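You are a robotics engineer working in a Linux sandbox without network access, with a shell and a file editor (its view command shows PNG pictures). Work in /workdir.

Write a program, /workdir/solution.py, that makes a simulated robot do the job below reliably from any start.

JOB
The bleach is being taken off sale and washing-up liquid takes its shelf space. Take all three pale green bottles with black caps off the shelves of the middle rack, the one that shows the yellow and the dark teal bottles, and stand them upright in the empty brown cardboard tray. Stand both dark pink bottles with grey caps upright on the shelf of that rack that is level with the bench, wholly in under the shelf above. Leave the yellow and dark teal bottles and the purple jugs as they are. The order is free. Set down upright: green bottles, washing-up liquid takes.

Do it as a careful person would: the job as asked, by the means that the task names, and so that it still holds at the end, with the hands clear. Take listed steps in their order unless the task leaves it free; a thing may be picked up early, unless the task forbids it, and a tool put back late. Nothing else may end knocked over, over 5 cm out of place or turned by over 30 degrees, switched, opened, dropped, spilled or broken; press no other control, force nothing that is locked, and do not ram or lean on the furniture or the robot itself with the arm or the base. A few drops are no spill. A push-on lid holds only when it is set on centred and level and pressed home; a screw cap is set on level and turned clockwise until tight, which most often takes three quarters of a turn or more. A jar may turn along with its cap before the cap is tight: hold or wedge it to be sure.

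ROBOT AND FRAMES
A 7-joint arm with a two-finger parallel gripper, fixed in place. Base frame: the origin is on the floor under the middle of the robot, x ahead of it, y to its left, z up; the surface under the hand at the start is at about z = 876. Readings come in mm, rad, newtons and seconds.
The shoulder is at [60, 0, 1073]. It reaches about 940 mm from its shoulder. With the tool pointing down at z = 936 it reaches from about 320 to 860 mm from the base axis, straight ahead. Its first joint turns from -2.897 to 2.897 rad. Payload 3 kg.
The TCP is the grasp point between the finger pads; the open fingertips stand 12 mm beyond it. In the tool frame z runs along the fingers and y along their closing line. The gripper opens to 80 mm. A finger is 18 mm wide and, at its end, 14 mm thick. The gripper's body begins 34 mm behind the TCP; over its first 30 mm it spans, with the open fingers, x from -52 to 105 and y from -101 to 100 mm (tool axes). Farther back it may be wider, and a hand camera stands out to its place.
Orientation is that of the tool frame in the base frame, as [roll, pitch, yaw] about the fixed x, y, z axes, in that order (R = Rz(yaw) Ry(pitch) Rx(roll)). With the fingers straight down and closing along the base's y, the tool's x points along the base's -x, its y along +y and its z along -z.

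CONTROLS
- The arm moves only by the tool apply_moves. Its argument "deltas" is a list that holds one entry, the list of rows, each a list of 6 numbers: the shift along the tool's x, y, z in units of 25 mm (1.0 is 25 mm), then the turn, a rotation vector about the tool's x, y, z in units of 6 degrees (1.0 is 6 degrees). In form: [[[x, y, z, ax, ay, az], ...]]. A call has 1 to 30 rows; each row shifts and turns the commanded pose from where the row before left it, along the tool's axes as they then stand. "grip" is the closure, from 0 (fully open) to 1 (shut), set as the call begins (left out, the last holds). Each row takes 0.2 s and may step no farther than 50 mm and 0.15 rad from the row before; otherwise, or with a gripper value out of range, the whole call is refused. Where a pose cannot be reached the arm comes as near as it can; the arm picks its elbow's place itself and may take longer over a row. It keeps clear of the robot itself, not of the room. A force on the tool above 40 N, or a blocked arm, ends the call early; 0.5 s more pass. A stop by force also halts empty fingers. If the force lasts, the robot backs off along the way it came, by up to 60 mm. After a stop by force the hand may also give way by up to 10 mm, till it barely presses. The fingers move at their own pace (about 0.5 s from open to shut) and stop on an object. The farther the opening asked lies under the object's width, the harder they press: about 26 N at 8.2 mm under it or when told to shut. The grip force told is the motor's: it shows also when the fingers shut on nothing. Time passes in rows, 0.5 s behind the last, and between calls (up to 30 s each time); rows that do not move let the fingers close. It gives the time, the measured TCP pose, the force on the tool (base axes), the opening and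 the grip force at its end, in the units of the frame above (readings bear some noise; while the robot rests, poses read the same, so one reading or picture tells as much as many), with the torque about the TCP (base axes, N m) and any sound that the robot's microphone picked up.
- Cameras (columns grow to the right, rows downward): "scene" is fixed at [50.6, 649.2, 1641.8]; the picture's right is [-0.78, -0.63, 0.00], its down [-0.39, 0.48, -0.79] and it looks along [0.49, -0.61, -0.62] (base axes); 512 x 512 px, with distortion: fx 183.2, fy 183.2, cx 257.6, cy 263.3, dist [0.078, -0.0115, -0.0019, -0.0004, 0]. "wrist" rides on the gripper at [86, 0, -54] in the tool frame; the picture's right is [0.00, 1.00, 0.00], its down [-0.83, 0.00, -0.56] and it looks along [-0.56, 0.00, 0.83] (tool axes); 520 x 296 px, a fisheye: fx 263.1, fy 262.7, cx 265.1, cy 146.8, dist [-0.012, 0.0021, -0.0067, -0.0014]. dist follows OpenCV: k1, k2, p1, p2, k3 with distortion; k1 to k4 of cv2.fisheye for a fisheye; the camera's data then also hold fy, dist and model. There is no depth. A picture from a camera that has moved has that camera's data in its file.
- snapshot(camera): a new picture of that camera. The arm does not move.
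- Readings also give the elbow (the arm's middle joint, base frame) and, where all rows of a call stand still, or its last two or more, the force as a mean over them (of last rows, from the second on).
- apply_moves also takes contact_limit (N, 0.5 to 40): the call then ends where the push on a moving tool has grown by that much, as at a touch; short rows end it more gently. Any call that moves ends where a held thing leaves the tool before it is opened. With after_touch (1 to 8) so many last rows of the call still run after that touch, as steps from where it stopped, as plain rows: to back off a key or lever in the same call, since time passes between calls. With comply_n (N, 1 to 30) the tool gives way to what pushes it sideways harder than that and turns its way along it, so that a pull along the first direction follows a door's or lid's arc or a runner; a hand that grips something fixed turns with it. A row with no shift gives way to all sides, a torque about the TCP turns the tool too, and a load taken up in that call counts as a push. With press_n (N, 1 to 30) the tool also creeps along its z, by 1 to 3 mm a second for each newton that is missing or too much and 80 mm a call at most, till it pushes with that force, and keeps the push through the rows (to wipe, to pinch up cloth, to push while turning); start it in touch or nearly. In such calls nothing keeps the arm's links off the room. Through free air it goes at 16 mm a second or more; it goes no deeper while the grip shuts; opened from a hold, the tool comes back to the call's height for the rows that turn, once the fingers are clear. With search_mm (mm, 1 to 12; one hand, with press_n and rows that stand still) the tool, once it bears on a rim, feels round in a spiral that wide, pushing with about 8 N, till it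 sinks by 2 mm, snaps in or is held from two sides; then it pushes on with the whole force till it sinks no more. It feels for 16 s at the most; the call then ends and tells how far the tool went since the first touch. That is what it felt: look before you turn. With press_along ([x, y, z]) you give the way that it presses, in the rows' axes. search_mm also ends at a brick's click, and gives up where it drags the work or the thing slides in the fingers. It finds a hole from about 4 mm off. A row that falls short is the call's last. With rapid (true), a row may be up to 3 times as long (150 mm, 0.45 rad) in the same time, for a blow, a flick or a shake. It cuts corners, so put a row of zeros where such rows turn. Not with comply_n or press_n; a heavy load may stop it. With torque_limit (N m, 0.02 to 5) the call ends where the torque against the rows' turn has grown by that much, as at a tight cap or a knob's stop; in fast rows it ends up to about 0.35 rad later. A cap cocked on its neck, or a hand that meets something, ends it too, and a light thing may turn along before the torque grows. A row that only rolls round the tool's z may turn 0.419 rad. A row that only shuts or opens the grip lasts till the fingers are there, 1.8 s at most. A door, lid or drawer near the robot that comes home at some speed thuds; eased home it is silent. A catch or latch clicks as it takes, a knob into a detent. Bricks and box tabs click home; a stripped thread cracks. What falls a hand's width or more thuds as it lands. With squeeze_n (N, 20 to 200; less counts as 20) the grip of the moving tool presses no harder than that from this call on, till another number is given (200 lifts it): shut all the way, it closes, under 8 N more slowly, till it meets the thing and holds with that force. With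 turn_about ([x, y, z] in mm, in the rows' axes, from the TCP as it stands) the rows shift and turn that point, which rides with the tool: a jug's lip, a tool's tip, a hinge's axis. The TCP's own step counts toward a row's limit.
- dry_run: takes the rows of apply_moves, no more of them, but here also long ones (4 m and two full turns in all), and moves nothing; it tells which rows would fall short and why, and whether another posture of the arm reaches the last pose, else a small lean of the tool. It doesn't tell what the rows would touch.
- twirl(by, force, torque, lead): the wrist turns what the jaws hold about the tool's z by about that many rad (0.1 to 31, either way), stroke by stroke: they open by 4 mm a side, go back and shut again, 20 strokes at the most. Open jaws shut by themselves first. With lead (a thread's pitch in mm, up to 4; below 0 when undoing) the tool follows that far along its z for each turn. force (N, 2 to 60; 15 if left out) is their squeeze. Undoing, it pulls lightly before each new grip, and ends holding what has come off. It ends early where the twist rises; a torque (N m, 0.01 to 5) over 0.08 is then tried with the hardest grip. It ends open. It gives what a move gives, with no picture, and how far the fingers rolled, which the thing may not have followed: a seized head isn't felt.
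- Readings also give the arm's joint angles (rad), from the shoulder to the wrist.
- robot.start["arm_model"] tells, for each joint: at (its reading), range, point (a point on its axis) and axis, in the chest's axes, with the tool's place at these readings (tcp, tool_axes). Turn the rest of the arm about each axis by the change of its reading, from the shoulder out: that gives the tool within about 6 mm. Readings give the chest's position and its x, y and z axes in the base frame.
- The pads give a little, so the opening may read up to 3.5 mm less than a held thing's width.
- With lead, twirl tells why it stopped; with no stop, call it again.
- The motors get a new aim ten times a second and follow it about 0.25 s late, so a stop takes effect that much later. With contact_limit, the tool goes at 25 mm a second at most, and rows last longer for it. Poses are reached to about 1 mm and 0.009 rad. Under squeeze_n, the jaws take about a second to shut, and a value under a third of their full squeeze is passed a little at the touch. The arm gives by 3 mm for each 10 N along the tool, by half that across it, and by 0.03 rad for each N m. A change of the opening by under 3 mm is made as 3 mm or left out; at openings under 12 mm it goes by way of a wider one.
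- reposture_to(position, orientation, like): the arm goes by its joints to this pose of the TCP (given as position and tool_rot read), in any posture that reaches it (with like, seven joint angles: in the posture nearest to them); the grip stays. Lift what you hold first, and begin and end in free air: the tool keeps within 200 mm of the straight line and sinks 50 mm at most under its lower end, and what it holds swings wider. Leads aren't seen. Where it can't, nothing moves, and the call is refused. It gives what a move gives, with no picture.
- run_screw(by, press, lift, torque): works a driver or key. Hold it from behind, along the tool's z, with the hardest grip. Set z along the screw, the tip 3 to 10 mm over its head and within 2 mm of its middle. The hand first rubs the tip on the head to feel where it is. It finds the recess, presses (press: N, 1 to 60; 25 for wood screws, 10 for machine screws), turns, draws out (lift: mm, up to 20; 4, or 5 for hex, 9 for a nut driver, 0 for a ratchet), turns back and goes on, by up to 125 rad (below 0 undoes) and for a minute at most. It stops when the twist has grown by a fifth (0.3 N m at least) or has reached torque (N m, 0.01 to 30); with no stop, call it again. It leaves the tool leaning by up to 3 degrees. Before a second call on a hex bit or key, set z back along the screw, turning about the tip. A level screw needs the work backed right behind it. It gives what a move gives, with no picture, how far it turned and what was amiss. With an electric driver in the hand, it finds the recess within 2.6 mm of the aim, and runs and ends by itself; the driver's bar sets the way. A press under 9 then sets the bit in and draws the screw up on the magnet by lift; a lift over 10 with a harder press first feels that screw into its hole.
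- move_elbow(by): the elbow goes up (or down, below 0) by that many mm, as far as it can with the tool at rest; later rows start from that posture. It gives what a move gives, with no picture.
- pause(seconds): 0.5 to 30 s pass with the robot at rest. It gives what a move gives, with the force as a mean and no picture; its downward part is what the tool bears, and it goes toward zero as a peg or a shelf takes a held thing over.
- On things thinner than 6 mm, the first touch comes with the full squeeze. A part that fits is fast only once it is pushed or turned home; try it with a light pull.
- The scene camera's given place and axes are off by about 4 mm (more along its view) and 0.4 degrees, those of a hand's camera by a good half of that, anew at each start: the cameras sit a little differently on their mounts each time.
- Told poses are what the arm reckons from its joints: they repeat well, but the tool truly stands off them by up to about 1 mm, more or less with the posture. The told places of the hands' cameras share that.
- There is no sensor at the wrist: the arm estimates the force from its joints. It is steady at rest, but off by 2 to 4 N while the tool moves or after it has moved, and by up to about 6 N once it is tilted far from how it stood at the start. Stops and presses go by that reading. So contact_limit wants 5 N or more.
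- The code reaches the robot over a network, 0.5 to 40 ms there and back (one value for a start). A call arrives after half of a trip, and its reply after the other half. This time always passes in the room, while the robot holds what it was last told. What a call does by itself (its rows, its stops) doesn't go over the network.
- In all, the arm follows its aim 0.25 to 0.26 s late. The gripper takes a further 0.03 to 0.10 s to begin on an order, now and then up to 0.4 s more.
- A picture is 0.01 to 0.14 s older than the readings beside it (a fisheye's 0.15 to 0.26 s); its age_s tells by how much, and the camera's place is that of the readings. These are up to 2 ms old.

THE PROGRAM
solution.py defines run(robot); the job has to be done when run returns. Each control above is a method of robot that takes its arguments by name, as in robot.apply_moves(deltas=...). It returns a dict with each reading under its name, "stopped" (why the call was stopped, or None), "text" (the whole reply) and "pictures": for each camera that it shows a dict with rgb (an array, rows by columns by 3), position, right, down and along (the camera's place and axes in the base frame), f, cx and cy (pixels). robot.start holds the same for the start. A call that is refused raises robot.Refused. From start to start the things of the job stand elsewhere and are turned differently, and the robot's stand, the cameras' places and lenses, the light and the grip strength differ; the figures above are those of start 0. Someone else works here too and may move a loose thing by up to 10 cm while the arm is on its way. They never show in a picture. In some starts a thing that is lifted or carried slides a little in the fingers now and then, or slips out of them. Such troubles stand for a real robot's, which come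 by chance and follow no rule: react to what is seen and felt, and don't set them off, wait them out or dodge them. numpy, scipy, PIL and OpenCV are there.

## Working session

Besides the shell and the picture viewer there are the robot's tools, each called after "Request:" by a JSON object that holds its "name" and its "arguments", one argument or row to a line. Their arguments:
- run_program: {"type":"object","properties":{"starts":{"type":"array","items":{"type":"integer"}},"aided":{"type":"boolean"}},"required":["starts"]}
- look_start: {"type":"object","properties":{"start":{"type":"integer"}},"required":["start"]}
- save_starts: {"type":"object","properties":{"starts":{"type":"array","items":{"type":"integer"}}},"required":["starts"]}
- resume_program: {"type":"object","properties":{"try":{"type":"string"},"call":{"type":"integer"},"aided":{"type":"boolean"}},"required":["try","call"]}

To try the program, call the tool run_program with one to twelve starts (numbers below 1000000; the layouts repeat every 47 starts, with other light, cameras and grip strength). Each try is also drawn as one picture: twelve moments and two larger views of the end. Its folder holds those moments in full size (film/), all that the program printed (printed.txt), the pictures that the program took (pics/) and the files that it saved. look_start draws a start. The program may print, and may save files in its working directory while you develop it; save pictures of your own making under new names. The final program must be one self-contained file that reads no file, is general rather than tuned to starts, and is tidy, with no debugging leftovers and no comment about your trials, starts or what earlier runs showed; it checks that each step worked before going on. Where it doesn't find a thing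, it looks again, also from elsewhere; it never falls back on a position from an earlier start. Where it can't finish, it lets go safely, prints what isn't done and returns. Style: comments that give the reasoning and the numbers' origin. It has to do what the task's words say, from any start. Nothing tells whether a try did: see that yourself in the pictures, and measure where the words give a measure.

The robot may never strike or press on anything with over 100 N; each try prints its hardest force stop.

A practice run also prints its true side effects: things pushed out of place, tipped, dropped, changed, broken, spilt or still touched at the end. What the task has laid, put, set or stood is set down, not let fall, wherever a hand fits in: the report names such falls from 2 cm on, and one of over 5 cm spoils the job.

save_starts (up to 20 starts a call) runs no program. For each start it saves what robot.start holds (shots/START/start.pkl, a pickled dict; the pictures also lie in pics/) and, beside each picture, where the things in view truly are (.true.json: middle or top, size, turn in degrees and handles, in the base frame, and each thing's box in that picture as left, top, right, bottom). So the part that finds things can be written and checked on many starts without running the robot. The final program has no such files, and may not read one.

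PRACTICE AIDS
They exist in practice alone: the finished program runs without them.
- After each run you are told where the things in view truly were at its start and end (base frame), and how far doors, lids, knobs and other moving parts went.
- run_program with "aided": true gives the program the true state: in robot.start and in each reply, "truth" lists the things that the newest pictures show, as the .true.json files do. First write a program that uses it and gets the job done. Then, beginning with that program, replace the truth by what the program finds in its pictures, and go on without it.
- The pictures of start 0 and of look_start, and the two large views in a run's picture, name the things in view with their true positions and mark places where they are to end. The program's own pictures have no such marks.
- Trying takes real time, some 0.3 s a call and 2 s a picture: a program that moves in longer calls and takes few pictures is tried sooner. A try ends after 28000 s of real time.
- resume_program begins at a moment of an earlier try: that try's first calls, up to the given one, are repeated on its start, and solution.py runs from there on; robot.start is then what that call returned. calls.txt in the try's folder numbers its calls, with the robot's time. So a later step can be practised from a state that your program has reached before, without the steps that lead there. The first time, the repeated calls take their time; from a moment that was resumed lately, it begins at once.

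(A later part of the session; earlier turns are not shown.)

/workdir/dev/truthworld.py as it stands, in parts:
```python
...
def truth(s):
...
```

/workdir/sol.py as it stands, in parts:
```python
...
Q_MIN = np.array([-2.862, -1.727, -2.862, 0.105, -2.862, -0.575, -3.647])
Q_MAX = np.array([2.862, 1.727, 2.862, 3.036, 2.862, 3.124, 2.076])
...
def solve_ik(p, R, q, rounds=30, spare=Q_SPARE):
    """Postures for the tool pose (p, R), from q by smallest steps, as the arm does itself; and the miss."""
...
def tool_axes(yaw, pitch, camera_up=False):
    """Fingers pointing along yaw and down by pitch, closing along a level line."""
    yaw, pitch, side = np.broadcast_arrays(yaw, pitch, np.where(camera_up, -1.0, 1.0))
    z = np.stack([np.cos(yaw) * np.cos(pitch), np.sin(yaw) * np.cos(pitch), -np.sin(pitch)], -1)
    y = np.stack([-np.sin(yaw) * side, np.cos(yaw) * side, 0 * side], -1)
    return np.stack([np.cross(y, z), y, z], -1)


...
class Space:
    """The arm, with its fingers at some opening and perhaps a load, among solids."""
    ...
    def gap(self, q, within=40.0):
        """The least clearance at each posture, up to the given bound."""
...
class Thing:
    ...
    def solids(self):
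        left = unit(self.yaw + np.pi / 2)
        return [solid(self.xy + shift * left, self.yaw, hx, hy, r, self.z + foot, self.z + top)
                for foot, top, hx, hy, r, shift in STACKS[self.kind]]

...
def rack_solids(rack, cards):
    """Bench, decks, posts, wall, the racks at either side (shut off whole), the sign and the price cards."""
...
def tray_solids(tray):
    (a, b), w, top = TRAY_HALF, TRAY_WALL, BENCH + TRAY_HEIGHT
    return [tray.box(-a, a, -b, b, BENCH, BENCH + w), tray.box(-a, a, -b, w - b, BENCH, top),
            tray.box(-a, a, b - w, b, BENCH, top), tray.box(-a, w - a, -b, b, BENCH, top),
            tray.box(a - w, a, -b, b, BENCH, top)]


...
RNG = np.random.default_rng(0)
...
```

```bash
cd /workdir && cat src/b_world.py src/c_plan.py
```

```text
# ------------------------------------------------------------------ shapes and distances
# A solid is an upright box with rounded edges: x, y, yaw, half length, half width, edge radius, foot, top.
def solid(xy, yaw, half_x, half_y, radius, foot, top):
    return [xy[0], xy[1], yaw, half_x, half_y, radius, foot, top]


# The robot's own plate and the mast with its head, measured in the scene camera's pictures.
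ROBOT_SOLIDS = [solid((-20, 40), 0, 185, 170, 0, 680, 745), solid((-160, 168), 0, 32, 32, 32, 700, 1700),
                solid((-160, 168), 0, 50, 50, 50, 1330, 1700)]


def solid_gap(s, c, ball):
    """Distance of balls (centres c; radius, added radius, half height: so also upright drums) from solids s."""
    dx, dy = c[..., 0] - s[..., 0], c[..., 1] - s[..., 1]
    a = np.abs(dx * s[..., 2] + dy * s[..., 3]) - s[..., 4]
    b = np.abs(dy * s[..., 2] - dx * s[..., 3]) - s[..., 5]
    flat = (np.sqrt(np.maximum(a, 0) ** 2 + np.maximum(b, 0) ** 2) + np.minimum(np.maximum(a, b), 0)
            - s[..., 6] - ball[..., 1])
    high = np.abs(c[..., 2] - s[..., 7]) - s[..., 8] - ball[..., 2]
    return (np.sqrt(np.maximum(flat, 0) ** 2 + np.maximum(high, 0) ** 2) + np.minimum(np.maximum(flat, high), 0)
            - ball[..., 0])


class Space:
    """The arm, with its fingers at some opening and perhaps a load, among solids."""

    def __init__(self, solids, opening, load=None):
        """load: (up, drums), the room's up in the tool's axes and (centre in these axes, radius, half height)."""
        balls = [(link, *b, 0, 0) for link, bs in ARM_BALLS.items() for b in bs]
        balls += [(7, *b, 0, 0) for b in HAND_BALLS]
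        balls += [(7, 0, side * (opening / 2 + y), z, r, 0, 0) for y, z, r in FINGER_BALLS for side in (-1, 1)]
        self.up, drums = load or (None, [])
        balls += [(7, *centre, 0, r, h) for centre, r, h in drums]
        balls = np.array(balls, float)
        self.link, self.local, self.ball = balls[:, 0].astype(int), balls[:, 1:4], balls[:, 4:]
        self.starts = np.searchsorted(self.link, np.arange(9))
        self.reach = self.ball[:, :1] + self.ball[:, [1, 1, 2]]

        x, y, yaw, hx, hy, r, foot, top = np.array(list(solids) + ROBOT_SOLIDS, float).T
        c, s = np.cos(yaw), np.sin(yaw)
        self.solids = np.stack([x, y, c, s, hx - r, hy - r, r, (foot + top) / 2, (top - foot) / 2], 1)
        self.middle = self.solids[:, [0, 1, 7]]
        self.extent = np.stack([abs(c) * hx + abs(s) * hy, abs(s) * hx + abs(c) * hy, (top - foot) / 2], 1)

        # The hand and its load against the shoulder, the upper arm and the thick part of the forearm.
        late = np.flatnonzero((self.link >= 5) & ((self.ball[:, 0] > 23) | (self.ball[:, 1] > 0)))
        forearm = np.flatnonzero(self.link == 4)[:5]
        pairs = [(i, j) for i in late for j in np.flatnonzero(self.link <= 1)]
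        pairs += [(i, j) for i in late if self.link[i] == 7 for j in forearm]
        self.pair_a, self.pair_b = np.array(pairs).T
        size = self.ball[:, 0] + np.hypot(self.ball[:, 1], self.ball[:, 2])
        self.pair_size = size[self.pair_a] + size[self.pair_b]

    def centres(self, R, P):
        out = np.empty((len(R), len(self.link), 3))
        for k in range(8):
            part = slice(self.starts[k], self.starts[k + 1])
            out[:, part] = self.local[part] @ R[:, k].transpose(0, 2, 1) + P[:, k, None]
        return out

    def near(self, C, within):
        """Posture, ball and solid numbers and the gap, for all pairs whose bounding boxes come within this."""
        low, high = (C - self.reach).min((0, 1)) - within, (C + self.reach).max((0, 1)) + within
        some = np.flatnonzero(((self.middle + self.extent > low) & (self.middle - self.extent < high)).all(1))
        close = True
        for k in range(3):
            limit = (self.reach[:, k, None] + self.extent[some, k] + within).astype(np.float32)
            close = close & (np.abs(C[..., k, None].astype(np.float32)
                                    - self.middle[some, k].astype(np.float32)) < limit)
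        n, b, s = np.nonzero(close)
        return n, b, some[s], solid_gap(self.solids[some[s]], C[n, b], self.ball[b])

    def gap(self, q, within=40.0):
        """The least clearance at each posture, up to the given bound."""
        q = np.atleast_2d(q)
        if len(q) > 200:
            return np.concatenate([self.gap(q[i:i + 200], within) for i in range(0, len(q), 200)])
        C = self.centres(*frames(q))
        out = np.minimum(within, (norm(C[:, self.pair_a] - C[:, self.pair_b]) - self.pair_size).min(1))
        n, _, _, d = self.near(C, within)
        np.minimum.at(out, n, d)
        return out

    def contacts(self, R, P, within):
        """Posture number, gap and the gap's slope by the joints, for all pairs that come within this."""
        C = self.centres(R, P)
        n, b, s, d = self.near(C, within)
        n, b, s, d = (v[d < within] for v in (n, b, s, d))
        away = (solid_gap(self.solids[s][:, None], C[n, b][:, None] + 0.1 * np.eye(3), self.ball[b][:, None])
                - d[:, None]) / 0.1
        between = C[:, self.pair_a] - C[:, self.pair_b]
        own = norm(between) - self.pair_size
        m, k = np.nonzero(own < within)
        first = np.concatenate([0 * n, self.link[self.pair_b[k]] + 1])
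        n, b, d = np.concatenate([n, m]), np.concatenate([b, self.pair_a[k]]), np.concatenate([d, own[m, k]])
        away = np.concatenate([away, between[m, k] / norm(between[m, k])[:, None]])
        axes = R[n, :7, :, 2] * SENSE[:, None]
        slope = (np.cross(axes, C[n, b][:, None] - P[n, :7]) * away[:, None]).sum(2)
        joints = np.arange(7)
        return n, d, slope * ((joints >= first[:, None]) & (joints <= self.link[b][:, None]))

    def level(self, q, rounds=3):
        """The nearest postures in which the load hangs upright, and whether that was reached."""
        if self.up is None:
            return q, np.ones(len(q), bool)
        for _ in range(rounds):
            R, P = frames(q)
            lean = np.cross(R[:, 7] @ self.up, UP)[:, :2]
            q = np.clip(q + least_step(jacobian(R, P)[:, 3:5], LEVER * lean), Q_MIN + Q_SPARE, Q_MAX - Q_SPARE)
        return q, (frames(q)[0][:, 7] @ self.up)[:, 2] > np.cos(0.02)


# ------------------------------------------------------------------ the rack and the goods
BENCH = 876.0  # the bench top and the shelf that is level with it
UPPER = 1250.0  # the next shelf up
# The rack's build, measured in its own axes (u into it from its front, v to the left from its middle).
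POST_INSIDE, BAY, RACK_DEPTH, LIP = 490.0, 533.0, 382.0, 30.0
DECKS = (UPPER, 1613.0, 1985.0)
CARD_DROP = 75.0  # a price card hangs down this far from a deck's top
TRAY_HALF, TRAY_HEIGHT, TRAY_WALL = np.array([150.0, 100.0]), 60.0, 4.0

# Each kind of goods as a stack of (foot, top, half depth, half width, edge radius, shift to the left),
# measured in pictures rectified to the thing's own plane.
STACKS = {
    "green": [(0, 165, 35, 35, 35, 0), (165, 185, 27, 27, 27, 0), (185, 206, 16, 16, 16, 0)],
    "pink": [(0, 160, 33, 33, 33, 0), (160, 190, 26, 26, 26, 0), (190, 216, 16, 16, 16, 0)],
    "purple": [(0, 195, 29, 59, 20, 0), (195, 214, 28, 52, 22, 0), (214, 226, 23, 38, 20, 3),
               (226, 253, 17, 17, 17, 5)],
    "yellow": [(0, 198, 23, 38, 15, 0), (198, 209, 21, 29, 17, 0), (209, 243, 19, 19, 19, 0)],
    "teal": [(0, 135, 25, 47, 18, 0), (135, 155, 24, 38, 18, 9), (155, 175, 22, 27, 20, 19),
             (175, 214, 18, 19, 18, 21)],
}
GRIP_HEIGHT = {"green": 198.0, "pink": 207.0}  # on the cap, with the fingertips just clear of the shoulder


class Thing:
    def __init__(self, kind, xy, z, yaw=0.0):
        self.kind, self.xy, self.z, self.yaw = kind, np.array(xy, float), z, yaw

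    def solids(self):
        left = unit(self.yaw + np.pi / 2)
        return [solid(self.xy + shift * left, self.yaw, hx, hy, r, self.z + foot, self.z + top)
                for foot, top, hx, hy, r, shift in STACKS[self.kind]]

    def grip_point(self):
        return np.array([*self.xy, self.z + GRIP_HEIGHT[self.kind]])

    def as_load(self, R):
        """This bottle as it hangs from a tool with axes R that holds it by the cap."""
        up = R.T @ UP
        drums = [(max(foot, 8), top, r) for foot, top, r, *_ in STACKS[self.kind]]  # its foot needs less room
        return up, [(up * ((foot + top) / 2 - GRIP_HEIGHT[self.kind]), r, (top - foot) / 2) for foot, top, r in drums]


class Plan2D:
    """Axes in the plan view: of the rack or of the tray."""

    def __init__(self, xy, yaw):
        self.xy, self.yaw = np.array(xy, float), yaw
        self.axes = np.array([unit(yaw), unit(yaw + np.pi / 2)])

    def to_base(self, uv):
        return self.xy + np.asarray(uv) @ self.axes

    def to_own(self, xy):
        return (np.asarray(xy)[..., :2] - self.xy) @ self.axes.T

    def point(self, u, v, z):
        u, v, z = np.broadcast_arrays(u, v, z)
        return np.concatenate([self.to_base(np.stack([u, v], -1)), z[..., None]], -1)

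    def box(self, u0, u1, v0, v1, foot, top):
        return solid(self.to_base([(u0 + u1) / 2, (v0 + v1) / 2]), self.yaw, abs(u1 - u0) / 2, abs(v1 - v0) / 2, 0,
                     foot, top)


def rack_solids(rack, cards):
    """Bench, decks, posts, wall, the racks at either side (shut off whole), the sign and the price cards."""
    out = [rack.box(-420, RACK_DEPTH, -1000, 1600, BENCH - 60, BENCH),
           rack.box(RACK_DEPTH, RACK_DEPTH + 100, -BAY, BAY, 0, 2100),
           rack.box(-3, RACK_DEPTH, -BAY, BAY, DECKS[1] - LIP, 2100),
           rack.box(0, RACK_DEPTH, -BAY, BAY, UPPER - LIP, UPPER),
           rack.box(-25, 0, -POST_INSIDE + 5, -900, 1335, 1900)]
    for side in (-1, 1):
        out += [rack.box(-3, 12, side * POST_INSIDE, side * BAY, BENCH, 2100),
                rack.box(RACK_DEPTH - 12, RACK_DEPTH, side * POST_INSIDE, side * BAY, BENCH, 2100),
                rack.box(-12, RACK_DEPTH, side * BAY, side * 1600, BENCH, 2100)]
    return out + [rack.box(-5, 2, v0, v1, deck - CARD_DROP, deck) for v0, v1, deck in cards]


def tray_solids(tray):
    (a, b), w, top = TRAY_HALF, TRAY_WALL, BENCH + TRAY_HEIGHT
    return [tray.box(-a, a, -b, b, BENCH, BENCH + w), tray.box(-a, a, -b, w - b, BENCH, top),
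            tray.box(-a, a, b - w, b, BENCH, top), tray.box(-a, w - a, -b, b, BENCH, top),
            tray.box(a - w, a, -b, b, BENCH, top)]
# ------------------------------------------------------------------ planning
RNG = np.random.default_rng(0)
Q_WEIGHT = np.array([1.0, 1.0, 0.8, 0.8, 0.45, 0.45, 0.3])  # by how far each joint swings the arm
SOFT = 11.0  # mm; the cost of nearness falls by a factor e over this


def nearness(space, q, R, P):
    """Cost of each posture for being near things or joint ends: value, slope and curvature (Gauss-Newton)."""
    n, d, slope = space.contacts(R, P, 4 * SOFT)
    steep = np.exp(-np.maximum(d, -5) / SOFT)
    r = steep * (1 + np.maximum(-5 - d, 0) / SOFT) - np.exp(-4)
    dr = -steep[:, None] / SOFT * slope
    over = 5 * (np.maximum(q - Q_MAX + 0.25, 0) - np.maximum(Q_MIN + 0.25 - q, 0))
    cost, g, H = (over ** 2).sum(1), 5 * over, 25.0 * (over != 0)[:, None] * np.eye(7)
    np.add.at(cost, n, r * r)
    np.add.at(g, n, r[:, None] * dr)
    np.add.at(H, n, dr[:, :, None] * dr[:, None])
    return cost, g, H


def aim_error(R, P, J, point, up, roll=0.0):
    """Miss (mm) of the TCP from point and of the tool from level, and its slope. With up (the room's up in the
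    tool's axes) only the yaw is free, without it the pitch too."""
    if up is None:
        y = R[:, 7, :, 1]
        lean, slope = LEVER * (y[:, 2:] - np.sin(roll)), np.cross(y, UP)[:, None] @ J[:, 3:]
    else:
        lean, slope = -LEVER * np.cross(R[:, 7] @ up, UP)[:, :2], J[:, 3:5]
    return np.concatenate([P[:, 7] - point, lean], 1), np.concatenate([J[:, :3], slope], 1)


def postures_at(space, points, up=None, roll=0.0, count=400, keep=40):
    """Different postures with the TCP at one of the points and the closing line level, roomiest first.
    Returns them with their clearance and the number of their point."""
    points = np.atleast_2d(points)
    which = RNG.integers(len(points), size=count)
    p = points[which]
    outward = np.arctan2(p[:, 1], p[:, 0] - SHOULDER[0])
    q = RNG.uniform(Q_MIN, Q_MAX, (count, 7))
    q[:, 0] = outward + RNG.uniform(-1.3, 1.3, count)
    q[:, 1], q[:, 3] = RNG.uniform(-1.0, 1.5, count), RNG.uniform(0.6, 2.6, count)
    for _ in range(25):
        R, P = frames(q)
        error, slope = aim_error(R, P, jacobian(R, P), p, up, roll)
        step = least_step(slope, -error, 10.0)
        q = np.clip(q + step * 0.5 / np.maximum(0.5, np.abs(step).max(1, keepdims=True)), Q_MIN + 0.1, Q_MAX - 0.1)
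    # From there each posture slides, with the TCP in place, to where it has the most room; the worse ones are
    # dropped as this goes on.
    for turn in range(28):
        R, P = frames(q)
        error, slope = aim_error(R, P, jacobian(R, P), p, up, roll)
        cost, g, H = nearness(space, q, R, P)
        if up is None:  # the fingers may point up by a little at most, or their backs would meet the shoulder
            rise = 10 * np.maximum(R[:, 7, 2, 2] - 0.05, 0)
            tip = 10 * (rise > 0)[:, None] * (np.cross(R[:, 7, :, 2], UP)[:, None] @ jacobian(R, P)[:, 3:])[:, 0] / LEVER
            cost, g, H = cost + rise ** 2, g + rise[:, None] * tip, H + tip[:, :, None] * tip[:, None]
        St = slope.transpose(0, 2, 1)
        step = -np.linalg.solve(H + St @ slope + 1.5 * np.eye(7), g[..., None] + St @ error[..., None])[..., 0]
        limit = 0.3 if turn < 16 else 0.1 if turn < 24 else 0.01
        q = np.clip(q + step * limit / np.maximum(limit, np.abs(step).max(1, keepdims=True)),
                    Q_MIN + Q_SPARE, Q_MAX - Q_SPARE)
        if turn in (3, 9):
            best = np.argsort(cost + 0.2 * (error ** 2).sum(1))[:len(q) // 2]
            q, p, which = q[best], p[best], which[best]
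    R, P = frames(q)
    good = norm(aim_error(R, P, jacobian(R, P), p, up, roll)[0]) < 1.0
    if up is not None:
        good &= (R[:, 7] @ up)[:, 2] > 0
    q, which, cost = q[good], which[good], nearness(space, q, R, P)[0][good]
    chosen = []
    for i in np.argsort(cost):
        if len(chosen) < keep and all(which[j] != which[i] or norm((q[j] - q[i]) * Q_WEIGHT) > 0.3 for j in chosen):
            chosen.append(i)
    return q[chosen], space.gap(q[chosen]) if chosen else np.zeros(0), which[chosen]


STEP = 0.022  # weighted rad between a path's postures: 15 mm or so at the hand


def respace(path, step=STEP):
    along = np.concatenate([[0], np.cumsum(norm(np.diff(path, axis=0) * Q_WEIGHT) + 1e-9)])
    at = np.linspace(0, along[-1], max(4, int(along[-1] / step) + 2))
    return np.stack([np.interp(at, along, column) for column in path.T], 1)


def search(space, starts, goals, margin, rounds):
    """A rough free path from one of the starts to one of the goals: two random trees that grow towards each
    other, a batch of branches at a time."""
    nodes = [np.atleast_2d(starts), np.atleast_2d(goals)]
    parents = [np.full(len(n), -1) for n in nodes]
    places = [tool_pose(n)[0] for n in nodes]
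    fractions = np.arange(1, 13)[:, None] / 12

    def nearest(side, q):
        a, b = nodes[side] * Q_WEIGHT, q * Q_WEIGHT
        square = (a * a).sum(1) - 2 * b @ a.T + (b * b).sum(1)[:, None]
        return square.argmin(1), square.min(1)

    def branch(side, i):
        return [] if i < 0 else branch(side, parents[side][i]) + [nodes[side][i]]

    for turn in range(rounds):
        side = turn % 2
        own, other = nodes[side], nodes[1 - side]
        # Some branches head for the other tree, some for anywhere ...
        lures = RNG.integers(len(other), size=40)
        lures[:12] = np.maximum(len(other) - 1 - np.arange(12), 0)
        lures = np.unique(lures)
        lures = lures[np.argsort(nearest(side, other[lures])[1])]
        lures = np.concatenate([lures[:3], RNG.choice(lures, 2)])
        anywhere = np.vstack([RNG.uniform(Q_MIN, Q_MAX, (2, 7)), other[lures[:3]] + RNG.normal(0, 0.6, (3, 7))])
        targets = np.vstack([other[lures], anywhere])
        roots = nearest(side, targets)[0]
        # ... and some shift and turn the hand from the tree's lonely ends, which is what gets through narrows.
        picks = RNG.integers(len(own), size=30)
        crowd = (norm(places[side][picks, None] - places[side]) < 30).sum(1)
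        picks = picks[np.argsort(crowd)[:6]]
        twist = RNG.normal(0, 1, (6, 6)) * [70, 70, 20, 12, 12, 35]
        targets = np.vstack([targets, own[picks] + least_step(jacobian(*frames(own[picks])), twist, 20.0)])
        roots = np.concatenate([roots, picks])

        way = np.clip(targets, Q_MIN + Q_SPARE, Q_MAX - Q_SPARE) - own[roots]
        length = norm(way * Q_WEIGHT) + 1e-9
        way *= np.minimum(1, 12 * STEP / length)[:, None]
        q, level = space.level((own[roots][:, None] + fractions * way[:, None]).reshape(-1, 7), 2)
        free = (level & (space.gap(q, margin + 1) > margin)).reshape(-1, 12)
        q = q.reshape(-1, 12, 7)
        count = np.cumprod(free, 1).sum(1)
        for k in np.flatnonzero((count[:5] == 12) & (length[:5] <= 12 * STEP))[:1]:
            path = np.array(branch(side, roots[k]) + branch(1 - side, lures[k])[::-1])
            return path[::-1] if side else path
        grown = np.flatnonzero(count > 0)
        if len(grown):
            new = q[grown, np.where(count[grown] == 12, 11, count[grown] * 2 // 3)]
            nodes[side], parents[side] = np.vstack([own, new]), np.concatenate([parents[side], roots[grown]])
            places[side] = np.vstack([places[side], tool_pose(new)[0]])
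    return None


def polish(space, path, rounds=36, loose_end=None):
    """Shorten the path and move it away from things. Where it is narrow it is also freed of elbow swings, which
    rows cannot command. With loose_end (a point) the last posture may change but keeps the TCP there."""
    for turn in range(rounds):
        if turn % 9 == 0:
            path = respace(path)
        n = len(path)
        R, P = frames(path)
        J = jacobian(R, P)
        _, g, H = nearness(space, path, R, P)
        g, H = 10 * STEP * g, 10 * STEP * H
        if space.up is not None:
            lean, slope = -np.cross(R[:, 7] @ space.up, UP)[:, :2], J[:, 3:5] / LEVER
            g += 3000 * (lean[:, None] @ slope)[:, 0]
            H += 3000 * slope.transpose(0, 2, 1) @ slope
        if turn % 3 == 0:
            narrow = ndimage.maximum_filter1d(np.clip((32 - space.gap(path)) / 14, 0, 1), 7)
        swing = self_motion(J[1:] + J[:-1])
        link = (np.diag(Q_WEIGHT ** 2 + 0.1)
                + (1.5 + 25 * narrow[1:, None, None]) * swing[:, :, None] * swing[:, None]) / STEP
        pull = (link @ np.diff(path, axis=0)[..., None])[..., 0]
        g[1:] += pull
        g[:-1] -= pull
        H[1:] += link
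        H[:-1] += link
        H += 0.25 * np.eye(7)
        H[0] += 1e9 * np.eye(7)
        if loose_end is None:
            H[-1] += 1e9 * np.eye(7)
        else:
            error, slope = aim_error(R[-1:], P[-1:], J[-1:], loose_end, space.up)
            g[-1] += 5 * error[0] @ slope[0]
            H[-1] += 5 * slope[0].T @ slope[0]
        band = np.zeros((27, 7 * n))
        for i in range(7):
            for j in range(7):
                band[13 + i - j, j::7] = H[:, i, j]
                band[6 + i - j, 7 + j::7] = band[20 + i - j, j:-7:7] = -link[:, i, j]
        step = -solve_banded((13, 13), band, g.ravel()).reshape(n, 7)
        limit = 0.08 if turn < rounds - 6 else 0.015
        step *= min(0.8, limit / (norm(step * Q_WEIGHT).max() + 1e-9))
        path = path + step
    return path


def least_gap(space, path):
    """The clearance along a path; below zero if it runs into a joint's end."""
    if (path < Q_MIN + 0.02).any() or (path > Q_MAX - 0.02).any():
        return -1.0
    return space.gap(respace(path, STEP / 3)).min()


def find_path(space, starts, goals, rounds=500, wanted=8.0, loose_end=None):
    """A smooth path with the wanted clearance, or with nearly as much as its ends have; else None."""
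    starts, goals = np.atleast_2d(starts), np.atleast_2d(goals)
    margin = min(wanted, space.gap(starts).max() - 1.5, space.gap(goals).max() - 1.5)
    starts, goals = starts[space.gap(starts) > margin], goals[space.gap(goals) > margin]
    for _ in range(2):
        rough = search(space, starts, goals, margin, rounds)
        if rough is None:
            return None
        path = polish(space, rough, loose_end=loose_end)
        if least_gap(space, path) > margin - 1.5:
            return path
    return None
```

```bash
cd /workdir && cat src/e_hand.py; echo ------; cat dev/build.py; echo -----; cat dev/truthworld.py; echo -----; cat tab.py; echo ----; cat dev/cam.py; echo ----; cat mont.py
```

```text
# ------------------------------------------------------------------ driving the arm
class Trouble(Exception):
    """A step did not go as planned."""


class Lost(Trouble):
    """The load has left the fingers."""


class Arm:
    def __init__(self, robot):
        self.robot, self.holding = robot, None
        self.read(robot.start)

    def read(self, reply):
        self.q, self.p = np.array(reply["joint angles"]), np.array(reply["position"])
        self.R = Rot.from_euler("xyz", reply["tool_rot"]).as_matrix()
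        self.width, self.force = reply["grip_width"], np.array(reply["wrist_force"])
        return reply

    def rows(self, points, axes, **options):
        """One call through these tool poses. Counting from the measured pose makes up for the arm's sag."""
        p, R = np.vstack([self.p, points]), np.concatenate([self.R[None], axes])
        back = R[:-1].transpose(0, 2, 1)
        shift = (back @ np.diff(p, axis=0)[..., None])[..., 0] / 25
        turn = Rot.from_matrix(back @ R[1:]).as_rotvec() / np.radians(6)
        return self.read(self.robot.apply_moves(deltas=[np.hstack([shift, turn]).tolist()], **options))

    def shift(self, by, step, **options):
        n = int(np.clip(np.ceil(norm(by) / step), 1, 30))
        return self.rows(self.p + np.arange(1, n + 1)[:, None] / n * by, np.repeat(self.R[None], n, 0), **options)

    def grip(self, opening):
        self.read(self.robot.apply_moves(deltas=[[[0.0] * 6] * 2], grip=float(1 - opening / 80)))

    def check(self, reply):
        if self.holding and self.width < 20:
            raise Lost(f"the {self.holding} bottle slipped out of the fingers")
        if reply["stopped"]:
            raise Trouble(f"the arm was stopped ({reply['stopped']})")

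    def swing_elbow(self, q):
        """To posture q, which has the tool where it is, in small steps so that the tool stays in place."""
        start = self.q
        p, R = tool_pose(q)
        for f in np.linspace(0, 1, int(np.abs(q - start).max() / 0.3) + 2)[1:]:
            like = solve_ik(p, R, start + f * (q - start), spare=0.02)[0][0]
            try:
                self.check(self.read(self.robot.reposture_to(
                    position=p.tolist(), orientation=Rot.from_matrix(R).as_euler("xyz").tolist(), like=like.tolist())))
            except self.robot.Refused as why:
                raise Trouble(f"the elbow could not be swung ({why})")

    def foresee(self, space, path, room):
        """How many postures of the path rows alone will follow, with the elbow going its own way."""
        q, own = self.q, []
        for planned, p, R in zip(path, *tool_pose(path)):
            q, miss = solve_ik(p, R, q, 6, spare=0.04)
            if miss[0] > 1.0 or np.abs(q[0] - planned).max() > 0.5:
                break
            own.append(q[0])
        if not own:
            return 0
        return int(np.cumprod(space.gap(np.array(own)) > np.minimum(room[:len(own)] - 2.5, 18)).sum())

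    def follow(self, space, path):
        """Drive along a path: by rows as far as they keep to it, then the elbow is put right where there is room."""
        path = respace(path, STEP / 2)
        room = space.gap(path)
        at, swung = 0, False
        while at < len(path) - 1:
            end = at + self.foresee(space, path[at + 1:], room[at + 1:])
            if end < len(path) - 1:
                if not swung and np.abs(self.q - path[at]).max() > 0.06 and room[at] >= min(room[at:end + 1].max(), 20):
                    self.swing_elbow(path[at])
                    swung = True
                    continue
                if end == at:
                    raise Trouble("the arm cannot keep to its path")
                roomy = room[at + 1:end + 1] >= min(room[at + 1:end + 1].max(), 20)
                end = at + 1 + np.flatnonzero(roomy)[-1]
            at, swung = at + self.glide(path[at:end + 1], room[at:end + 1]), False

    def glide(self, path, room):
        """One call along as much of the path as fits in it; returns how many postures that was. The arm lags
        0.25 s and cuts corners, so rows are short where it is narrow."""
        p, R = tool_pose(path)
        pace = np.clip(0.9 * ndimage.minimum_filter1d(room, 7), 7, 30 if self.holding else 38)[1:]
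        turn = Rot.from_matrix(R[:-1].transpose(0, 2, 1) @ R[1:]).magnitude()
        rows = np.cumsum(np.max([norm(np.diff(p, axis=0)), 330 * turn, 220 * np.abs(np.diff(path, axis=0)).max(1)], 0)
                         / pace + 1e-6)
        count = max(1, int((rows < 27).sum()))
        n = int(np.ceil(rows[count - 1])) + 2
        ramp = np.minimum(1, np.minimum(np.arange(n) + 1, n - np.arange(n)) / 3)  # the bottle must not swing
        at = np.interp(np.cumsum(ramp) / ramp.sum() * rows[count - 1], np.r_[0, rows], np.arange(len(path)))
        p, R = tool_pose(np.stack([np.interp(at, np.arange(len(path)), column) for column in path.T], 1))
        self.check(self.rows(p, R))
        if norm(self.p - p[-1]) > 6:
            raise Trouble("the arm fell short of its path")
        return count
------
import glob
def build(out='/workdir/sol.py'):
    s='\n\n'.join(open(f).read() for f in sorted(glob.glob('/workdir/src/*.py')))
    open(out,'w').write(s)
if __name__=='__main__':
    import sys; build(*sys.argv[1:])
-----
import sys; sys.path.insert(0,'/workdir'); 
from sol import *
import tab
GOODS=[('purple',71.5,-167,876,-8),('teal',77.5,183,876,-6),('yellow',50,386,876,4),('yellow',263,192,876,0),('yellow',263,366,876,0),
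('purple',52.5,-348,1250,-8),('purple',259,-350,1250,-4),('purple',266,-142,1250,0),('yellow',56,102,1250,2),('teal',46.5,239,1250,-3),('teal',56,369,1250,-4),('teal',262,80,1250,0),('teal',262,230,1250,0),('teal',262,380,1250,0)]
def truth(s):
    d,T=tab.load(s)
    if s==25: a=np.pi/4; u=unit(a); v=unit(a+np.pi/2); o=np.array([399,635])-56*u-102*v
    else: a,o,u,v=tab.rack(T)
    rack=Plan2D(o-7.5*u,a)
    goods=[Thing(k,o+a_*u+b*v,z,a+np.radians(y)) for k,a_,b,z,y in GOODS]
    green=[Thing('green',t['centre'][:2],t['foot_top_z'][0]) for t in T if t['name']=='bleach bottle']
    pink=[Thing('pink',t['centre'][:2],876.) for t in T if t['name']=='washing-up liquid bottle']
    t=[t for t in T if t['name']=='tray'][0]; tray=Plan2D(t['top'][:2],np.radians(t['yaw']))
    cards=[(-470,-368,1250),(322,426,1250),(-368,-266,1613),(165,267,1613)]
    clutter=[rack.box(-112,-52,-742,-628,876,1146),rack.box(-95,-20,-215,-125,876,908),rack.box(-160,-30,540,700,876,1010),rack.box(-250,-20,800,1000,876,1050)]
    return d,rack,goods,green,pink,tray,cards,clutter
-----
import json,pickle,os,glob
import numpy as np
def load(s):
    d=pickle.load(open(f'shots/{s}/start.pkl','rb'))
    T={}
    for c in('scene','wrist'):
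        for t in json.load(open(f'shots/{s}/pics/000_{c}.true.json'))['things']:
            k=(t['name'],tuple(t.get('centre',t.get('top',[0,0,0]))))
            T.setdefault(k,t)
    return d,list(T.values())
def starts():
    return [s for s in sorted(int(x) for x in os.listdir('shots')) if os.path.exists(f'shots/{s}/start.pkl')]
def rack(T):
    sh=[t for t in T if t['name']=='centre rack third shelf'][0]
    a=np.radians(sh['yaw']+90); u=np.array([np.cos(a),np.sin(a)]); v=np.array([-u[1],u[0]])
    o=np.array(sh['top'][:2])-u*367/2
    return a,o,u,v
if __name__=='__main__':
  for s in starts():
    d,T=load(s)
    a,o,u,v=rack(T)
    f=lambda p:'(%4d,%4d)'%((np.array(p[:2])-o)@u,(np.array(p[:2])-o)@v)
    g=sorted([t for t in T if t['name']=='bleach bottle'],key=lambda t:(t['centre'][2],(np.array(t['centre'][:2])-o)@v))
    p=[t for t in T if t['name']=='washing-up liquid bottle']
    tr=[t for t in T if t['name']=='tray'][0]
    print('%2d a%3d rob'%(s,np.degrees(a)),f([0,0]),'cam',f(d['pictures']['scene']['position']),'G',' '.join(f(t['centre']) for t in g),'P',' '.join(f(t['centre']) for t in p),'T',f(tr['top']),'%4d'%((tr['yaw']-np.degrees(a))%180),[t['centre'][2] for t in g]==[976,976,1350],tr['size']==[292,192])
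    for t in T:
        if 'size' not in t: print(t)
----
import numpy as np,cv2
def project(c,P):
    A=np.array([c['right'],c['down'],c['along']]); X=(np.asarray(P,float)-c['position'])@A.T
    k=c['dist']
    if c['model']=='fisheye':
        r=np.hypot(X[...,0],X[...,1])+1e-9; t=np.arctan2(r,X[...,2]); t2=t*t
        s=t*(1+t2*(k[0]+t2*(k[1]+t2*(k[2]+t2*k[3]))))/r; x,y=X[...,0]*s,X[...,1]*s; ok=t<1.25
    else:
        z=np.maximum(X[...,2],1); a,b=X[...,0]/z,X[...,1]/z; r2=a*a+b*b; s=1+r2*(k[0]+r2*(k[1]+r2*k[4]))
        x=a*s+2*k[2]*a*b+k[3]*(r2+2*a*a); y=b*s+k[2]*(r2+2*b*b)+2*k[3]*a*b; ok=(X[...,2]>1)&(r2<5)
    return np.where(ok,x*c['f']+c['cx'],-99),np.where(ok,y*c['fy']+c['cy'],-99)
def plane(c,o,a,b,ra,rb,s=2,grid=20,gamma=.6,lab=True):
    """picture on the plane o+i*a+j*b; i over ra to the right, j over rb upward"""
    I=np.arange(ra[0],ra[1],1/s); J=np.arange(rb[1],rb[0],-1/s)
    P=np.array(o,float)+I[None,:,None]*np.array(a,float)+J[:,None,None]*np.array(b,float)
    x,y=project(c,P); im=cv2.remap(c['rgb'][...,::-1].copy(),x.astype('f4'),y.astype('f4'),cv2.INTER_CUBIC)
    im=(255*(im/255.)**gamma).astype(np.uint8); ov=im.copy()
    if grid:
        for i in range(int(np.ceil(ra[0]/grid))*grid,int(ra[1]),grid):
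            p=int(round((i-ra[0])*s)); cv2.line(ov,(p,0),(p,9999),(0,255,255),1)
            if lab and i%(2*grid)==0: cv2.putText(im,str(i),(p-10,10),0,.35,(0,0,255),1);cv2.putText(ov,str(i),(p-10,10),0,.35,(0,0,255),1)
        for j in range(int(np.ceil(rb[0]/grid))*grid,int(rb[1]),grid):
            p=int(round((rb[1]-j)*s)); cv2.line(ov,(0,p),(9999,p),(0,255,255),1)
            if lab and j%(2*grid)==0: cv2.putText(im,str(j),(0,p+3),0,.35,(0,0,255),1);cv2.putText(ov,str(j),(0,p+3),0,.35,(0,0,255),1)
    return cv2.addWeighted(im,.75,ov,.25,0)
def facing(c,p,w=70,h=270,s=2.5,**k):
    d=np.array(p,float)-c['position']; d[2]=0; d/=np.linalg.norm(d)
    return plane(c,p,[d[1],-d[0],0],[0,0,1],(-w,w),(-20,h),s,**k)
----
import sys,cv2,numpy as np
def mont(files,out,cols=3,scale=1.0,gamma=0.75,labels=None):
    ims=[cv2.imread(f) if isinstance(f,str) else f for f in files]
    h=max(i.shape[0] for i in ims); w=max(i.shape[1] for i in ims)
    rows=(len(ims)+cols-1)//cols
    M=np.zeros((rows*h,cols*w,3),np.uint8)
    for k,i in enumerate(ims):
        i=(255*(i/255.)**gamma).astype(np.uint8)
        if labels: cv2.putText(i,str(labels[k]),(4,14),0,0.45,(0,255,255),1)
        M[k//cols*h:k//cols*h+i.shape[0],k%cols*w:k%cols*w+i.shape[1]]=i
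    if scale!=1: M=cv2.resize(M,None,fx=scale,fy=scale,interpolation=cv2.INTER_CUBIC)
    cv2.imwrite(out,M)
if __name__=='__main__':
    mont(sys.argv[4:],sys.argv[1],int(sys.argv[2]),float(sys.argv[3]),labels=[f.split('/')[-1] for f in sys.argv[4:]])
```

```bash
cd /workdir && cat solution.py; echo ----; cat dev/t_path.py; echo ----; python3 tab.py; ls runs/005_start6 runs/005_start6/pics | head -60; cat shots/6/pics/000_wrist.true.json | head -80
```

```text
import sys,os,pickle
sys.path[:0]=['/workdir/dev','/workdir']
here=os.getcwd(); os.chdir('/workdir')
from truthworld import *
d,rack,goods,green,pink,tray,cards,clutter=truth(6)
os.chdir(here)
def run(robot):
    arm=Arm(robot); log=[]
    g=[g for g in green if abs(g.xy[1])<20][0]
    def snap(c='wrist'):
        r=robot.snapshot(camera=c); log.append(r); return r
    def show(tag):
        r=snap(); t=min([t for t in r['truth'] if t['name']=='bleach bottle'],key=lambda t:norm(np.array(t['centre'][:2])-g.xy))
        print(tag,t['centre'],t['tilt'],t['yaw'],t['foot_top_z'],'w',arm.width,r['grip_force'],'F',arm.force,'M',r['moment'],arm.p,r['clock']); return t
    base=rack_solids(rack,cards)+tray_solids(tray)+clutter+[x for t in goods+green+pink if t is not g for x in t.solids()]
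    sp=Space(base+g.solids(),80)
    q,e=solve_ik(np.array([200,480,1400.]),tool_axes(np.radians(-140),.5),RNG.uniform(Q_MIN,Q_MAX,(200,7)),60)
    q=q[(e<1)&(sp.gap(q)>20)]
    arm.follow(sp,find_path(sp,arm.q,q)); snap(); snap('scene')
    arm.grip(62)
    for roll in (0,15,25,40):
        sp=Space(base+[solid(g.xy,0,35,35,35,g.z,g.z+150),solid(g.xy,0,16,16,16,g.z,g.z+206)],62)
        R=tool_axes(0.1,.3)@Rot.from_euler('z',np.radians(roll)).as_matrix()
        q,e=solve_ik(g.grip_point(),R,RNG.uniform(Q_MIN,Q_MAX,(200,7)),60,spare=.15)
        q=q[(e<1)&(sp.gap(q)>6)]
        path=find_path(sp,arm.q,q); print('path',len(path),least_gap(sp,path))
        arm.follow(sp,path); print(arm.q-path[-1]); show(f'roll {roll} at')
        arm.grip(0); show('shut'); arm.read(robot.pause(seconds=1)); show('wait')
        arm.shift(UP*10,4); show('lift'); arm.read(robot.pause(seconds=2)); show('wait')
        arm.shift(np.array([-40,0,0]),8); show('move');arm.shift(np.array([40,0,0]),8); show('move'); snap('scene')
        r=arm.shift(-UP*14,2,contact_limit=6); print(r['stopped']); show('down')
        arm.grip(62); t=show('open'); g.xy=np.array(t['centre'][:2])
    pickle.dump(log,open('log.pkl','wb'))
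----
from truthworld import *
import time
for s in map(int,sys.argv[1:]):
    d,rack,goods,green,pink,tray,cards,clutter=truth(s)
    q0=np.array(d['joint angles'])
    for g in green:
        t0=time.time()
        base=rack_solids(rack,cards)+tray_solids(tray)+clutter+[x for t in goods+green+pink if t is not g for x in t.solids()]
        sp=Space(base+[solid(g.xy,0,35,35,35,g.z,g.z+165),solid(g.xy,0,16,16,16,g.z,g.z+206)],66)
        q,gap,_=postures_at(sp,g.grip_point()); t1=time.time()
        if not len(q) or gap.max()<3: print(s,'none'); continue
        qg=q[np.argmax(gap>=min(gap.max(),10))]
        path=find_path(sp,q0,qg); t2=time.time()
        p,R=tool_pose(qg); sc=Space(base,31,g.as_load(R))
        ql=solve_ik(p+[0,0,14],R,qg)[0]
        pts=tray.point([-90,-90,90,90,0,0],[-45,45,45,-45,45,-45],876+4+198+14)
        qp,gp,w=postures_at(sc,pts,sc.up); t3=time.time()
        ok=gp>8
        carry=find_path(sc,ql,qp[ok]) if ok.any() else None; t4=time.time()
        print(s,(rack.to_own(g.xy)).round(),g.z,'gap %.0f'%sp.gap(qg)[0],'app',None if path is None else (len(path),round(least_gap(sp,path),1)),'lift %.0f'%sc.gap(ql)[0],'slots',sorted(set(w[ok].tolist())),'carry',None if carry is None else (len(carry),round(least_gap(sc,carry),1)),np.diff([t0,t1,t2,t3,t4]).round(1),flush=True)
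----
 0 a  0 rob (-674,-215) cam (-623, 434) G ( 231,-437) ( 217,-144) (  97, -90) P (-365,-524) (-188, 351) T (-262, -52)    2 True True
 1 a 45 rob (-624, 135) cam (-694,-500) G ( 163,-470) ( 257,  13) (  58, -23) P (-189,-398) (-341, 317) T (-201,  16)   91 True True
 2 a 45 rob (-674,-313) cam (-744,-949) G ( 232,-472) ( 235, -71) (  78,-136) P (-131,-388) ( -76, 260) T (-223,   3)  168 True True
 3 a 45 rob (-675, -14) cam (-745,-650) G (  70,-335) ( 149, -36) ( 105, -69) P (-361,-550) (-295, 289) T (-163,  41)  124 True True
 4 a-45 rob (-575,-214) cam (-751, 527) G ( 259,-227) ( 312, -14) ( 158,  33) P (-120,-417) (-308, 313) T (-194, -30)  176 True True
 5 a 45 rob (-674,-114) cam (-871,-622) G ( 137,-443) ( 213,  70) ( 116, -61) P (-334,-265) ( -71, 287) T (-237,  31)   87 True True
 6 a  0 rob (-674, -15) cam (-453, 634) G ( 193,-220) ( 214, -12) ( 160,-203) P (-324,-452) (-171, 412) T (-187,  40)  112 True True
 7 a  0 rob (-725, -64) cam (-675, 585) G ( 171,-350) (  74, -40) (  34,-162) P (-346,-360) (-218, 128) T (-172, -47)    2 True True
 8 a  0 rob (-624,-165) cam (-574, 484) G ( 201,-487) ( 245,-106) (  53, -43) P (-339,-582) (-312, 453) T (-183,  57)   61 True True
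 9 a  0 rob (-674, -15) cam (-623,-664) G ( 122,-320) (  77,  76) ( 150,  11) P (-259,-637) ( -93, 438) T (-148, -28)  170 True True
10 a  0 rob (-624,-265) cam (-573, 384) G ( 247,-210) ( 103,  10) ( 170,-220) P (-171,-430) (-121, 353) T (-194, 111)  169 True True
11 a  0 rob (-625,-264) cam (-574, 385) G ( 209,-350) ( 197, -43) (  30, -89) P (-194,-202) (-371, 343) T (-146,  61)   58 True True
12 a  0 rob (-575,-215) cam (-524, 434) G ( 217,-254) ( 270, -60) ( 144,  70) P (-295,-456) (-315, 328) T (-186,   7)   34 True True
13 a 45 rob (-625, 135) cam (-695,-500) G ( 125,-442) ( 297,  67) ( 123,-190) P (-304,-615) (-360, 225) T (-235,   5)   93 True True
14 a 45 rob (-674, -14) cam (-744,-649) G (  72,-333) ( 119, -44) (  51,  -4) P (-119,-464) (-261, 377) T (-189, 123)  145 True True
15 a 45 rob (-675, -14) cam (-872,-523) G ( 224,-164) ( 195,   7) (  47,-169) P (-103,-516) (-271, 323) T (-274,-224)   85 True True
16 a-45 rob (-575,-314) cam (-892,  74) G ( 310,-456) ( 191,  26) ( 119,-106) P (-115,-368) (-298, 519) T (-191, 111)  103 True True
17 a  0 rob (-725, -15) cam (-505, 634) G ( 172,-179) ( 174, 183) ( 103,-221) P (-307,-492) (-103, 322) T (-220,  58)  141 True True
18 a 45 rob (-674, -14) cam (-850,-755) G (  50,-427) ( 187,  14) ( 121, -82) P ( -80,-459) (-211, 245) T (-197,  14)   98 True True
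19 a 45 rob (-674, -65) cam (-850,-806) G ( 181,-180) ( 170, -20) ( 108,-224) P (-179,-367) (-146, 290) T (-214,  92)   14 True True
20 a 45 rob (-624,-164) cam (-694,-800) G ( 120,-430) ( 269,-132) (  62, -30) P (-311,-584) (-148, 259) T (-258,  19)   95 True True
21 a  0 rob (-575,-415) cam (-524, 235) G ( 190,-341) ( 205,  66) ( 244, -22) P (-112,-357) (-287, 453) T (-250,  20)   61 True True
23 a  0 rob (-575,-215) cam (-524, 434) G ( 311,-310) ( 182, 138) ( 104, -56) P (-204,-414) (-232, 417) T (-181,  -3)   94 True True
24 a-45 rob (-575,-314) cam (-878, 300) G ( 138,-384) ( 298, -50) ( 123, -20) P (-169,-480) (-290, 414) T (-196,  82)    1 True True
runs/005_start6:
calls.txt
film
film.png
log.pkl
pics
printed.txt
solution.py

runs/005_start6/pics:
000_scene.json
000_scene.png
000_wrist.json
000_wrist.png
002_wrist.json
002_wrist.png
003_scene.json
003_scene.png
005_wrist.json
005_wrist.png
007_wrist.json
007_wrist.png
010_wrist.json
010_wrist.png
012_wrist.json
012_wrist.png
014_wrist.json
014_wrist.png
017_wrist.json
017_wrist.png
019_wrist.json
019_wrist.png
021_wrist.json
021_wrist.png
024_wrist.json
024_wrist.png
026_wrist.json
026_wrist.png
029_wrist.json
029_wrist.png
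049_wrist.json
049_wrist.png
052_wrist.json
052_wrist.png
054_wrist.json
054_wrist.png
058_wrist.json
058_wrist.png
061_wrist.json
061_wrist.png
063_wrist.json
063_wrist.png
{"time_s": 0.0, "things": [{"name": "bleach bottle", "centre": [868.0, -205.0, 976.0], "size": [70.0, 70.0, 201.0], "yaw": -70.0, "tilt": 0, "foot_top_z": [876.0, 1077.0]}, {"name": "tray", "top": [487.0, 55.0, 880.0], "size": [292.0, 192.0], "yaw": -68.0}, {"name": "bleach bottle", "centre": [889.0, 3.0, 976.0], "size": [70.0, 70.0, 201.0], "yaw": -65.0, "tilt": 0, "foot_top_z": [876.0, 1077.0], "box": [208, 197, 235, 247]}, {"name": "bleach bottle", "centre": [835.0, -188.0, 1350.0], "size": [70.0, 70.0, 201.0], "yaw": -86.0, "tilt": 0, "foot_top_z": [1250.0, 1451.0], "box": [116, 277, 157, 322]}, {"name": "washing-up liquid bottle", "centre": [350.0, -437.0, 982.0], "size": [66.0, 66.0, 213.0], "yaw": -140.0, "tilt": 0, "foot_top_z": [876.0, 1089.0], "box": [26, 52, 81, 98]}, {"name": "centre rack third shelf", "top": [858.0, 15.0, 876.0], "size": [973.0, 367.0], "yaw": -90.0, "box": [84, 150, 387, 225]}, {"name": "washing-up liquid bottle", "centre": [503.0, 427.0, 982.0], "size": [66.0, 66.0, 213.0], "yaw": 83.0, "tilt": 0, "foot_top_z": [876.0, 1089.0], "box": [355, 92, 399, 144]}, {"name": "price card", "centre": [666.0, 231.0, 1583.0], "size": [100.0, 62.0, 1.0], "yaw": -90.0, "tilt": 90, "foot_top_z": [1550.0, 1615.0]}, {"name": "bathroom cleaner cap", "centre": [731.0, 116.0, 1475.0], "size": [37.0, 37.0, 35.0], "yaw": -88.0, "tilt": 0, "foot_top_z": [1458.0, 1493.0]}, {"name": "toilet cleaner cap", "centre": [722.0, 275.0, 1444.0], "size": [36.0, 34.0, 40.0], "yaw": -93.0, "tilt": 0, "foot_top_z": [1424.0, 1464.0]}, {"name": "bathroom cleaner bottle", "centre": [731.0, 116.0, 1363.0], "size":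 [75.0, 46.0, 226.0], "yaw": -88.0, "tilt": 0, "foot_top_z": [1250.0, 1476.0], "box": [227, 273, 269, 332]}]}Traceback (most recent call last):
  File "/workdir/tab.py", line 21, in <module>
    a,o,u,v=rack(T)
            ~~~~^^^
  File "/workdir/tab.py", line 14, in rack
    sh=[t for t in T if t['name']=='centre rack third shelf'][0]
       ~~~~~~~~~~~~~~~~~~~~~~~~~~~~~~~~~~~~~~~~~~~~~~~~~~~~~~^^^
IndexError: list index out of range
```

View /workdir/start0/pics/000_scene.png

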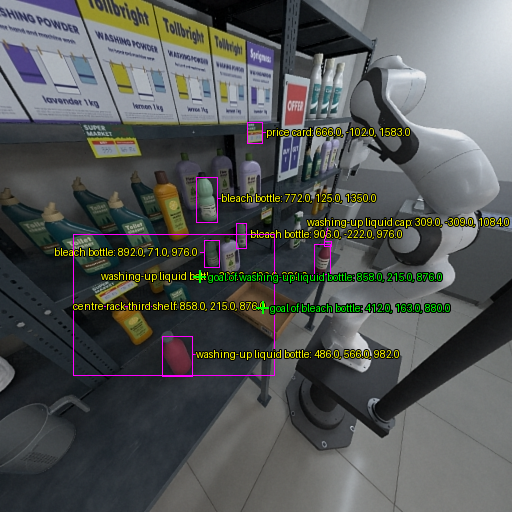

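```bash
cd /workdir && export OMP_NUM_THREADS=1 && python3 - <<'E'
import sys
sys.path[:0]=['/workdir/dev','/workdir']
from truthworld import *
d,rack,goods,green,pink,tray,cards,clutter=truth(6)
base=rack_solids(rack,cards)+tray_solids(tray)+clutter+[x for t in goods+green+pink for x in t.solids()]
sp=Space(base,80)
for p,yaw,pitch in [((200,480,1400),-140,.5),((150,400,1450),-140,.5),((60,450,1450),-120,.3),((0,500,1450),-110,.2),((60,-200,1500),120,.3),((100,400,1500),-140,.2),((-50,480,1400),-100,.6)]:
  for cu in (False,True):
    q,e=solve_ik(np.array(p,float),tool_axes(np.radians(yaw),pitch,cu),RNG.uniform(Q_MIN,Q_MAX,(200,7)),60)
    g=sp.gap(q)
    print(p,cu,(e<1).sum(),((e<1)&(g>20)).sum())
E
```

```text
(200, 480, 1400) False 0 0
(200, 480, 1400) True 0 0
(150, 400, 1450) False 114 31
(150, 400, 1450) True 89 45
(60, 450, 1450) False 0 0
(60, 450, 1450) True 0 0
(0, 500, 1450) False 0 0
(0, 500, 1450) True 0 0
(60, -200, 1500) False 75 54
(60, -200, 1500) True 96 40
(100, 400, 1500) False 106 49
(100, 400, 1500) True 95 61
(-50, 480, 1400) False 0 0
(-50, 480, 1400) True 0 0
```

```bash
cd /workdir && sed -i 's/\[200,480,1400.\]/[150,400,1450.]/' solution.py && python3 dev/build.py
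```

```text
(no output)
```

Request:
{"name": "run_program", "arguments": {
  "starts": [6],
  "aided": true
}}

```text
start 6: the program crashed; ended at 11 s after 5 calls; force stops 0; side effects: none; picture: runs/007_start6/film.png
truly, at the start (base frame, mm): bleach bottle middle [868.0, -205.0, 976.0], turned -70.0 degrees; tray top [487.0, 55.0, 880.0], turned -68.0 degrees; bleach bottle middle [889.0, 3.0, 976.0], turned -65.0 degrees; bleach bottle middle [835.0, -188.0, 1350.0], turned -86.0 degrees; washing-up liquid bottle middle [350.0, -437.0, 982.0], turned -140.0 degrees; centre rack third shelf top [858.0, 15.0, 876.0], turned -90.0 degrees; washing-up liquid bottle middle [503.0, 427.0, 982.0], turned 83.0 degrees; price card middle [666.0, 231.0, 1583.0], turned -90.0 degrees; bathroom cleaner cap middle [731.0, 116.0, 1475.0], turned -88.0 degrees; toilet cleaner cap middle [722.0, 275.0, 1444.0], turned -93.0 degrees; bathroom cleaner bottle middle [731.0, 116.0, 1363.0], turned -88.0 degrees
truly, at the end (base frame, mm): bleach bottle middle [868.0, -205.0, 976.0], turned -70.0 degrees; tray top [487.0, 55.0, 880.0], turned -68.0 degrees; bleach bottle middle [889.0, 3.0, 976.0], turned -65.0 degrees; bleach bottle middle [835.0, -188.0, 1350.0], turned -86.0 degrees; washing-up liquid bottle middle [350.0, -437.0, 982.0], turned -140.0 degrees; centre rack third shelf top [858.0, 15.0, 876.0], turned -90.0 degrees; washing-up liquid bottle middle [503.0, 427.0, 982.0], turned 83.0 degrees
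Traceback (most recent call last):
  File "solution.py", line 26, in run
    path=find_path(sp,arm.q,q); print('path',len(path),least_gap(sp,path))
  File "/workdir/sol.py", line 506, in find_path
    margin = min(wanted, space.gap(starts).max() - 1.5, space.gap(goals).max() - 1.5)
                                                        ~~~~~~~~~^^^^^^^
  File "/workdir/sol.py", line 194, in gap
    n, _, _, d = self.near(C, within)
                 ~~~~~~~~~^^^^^^^^^^^
  File "/workdir/sol.py", line 177, in near
    low, high = (C - self.reach).min((0, 1)) - within, (C + self.reach).max((0, 1)) + within
                ~~~~~~~~~~~~~~~~~~~~^^^^^^^^
ValueError: zero-size array to reduction operation minimum which has no identity
```

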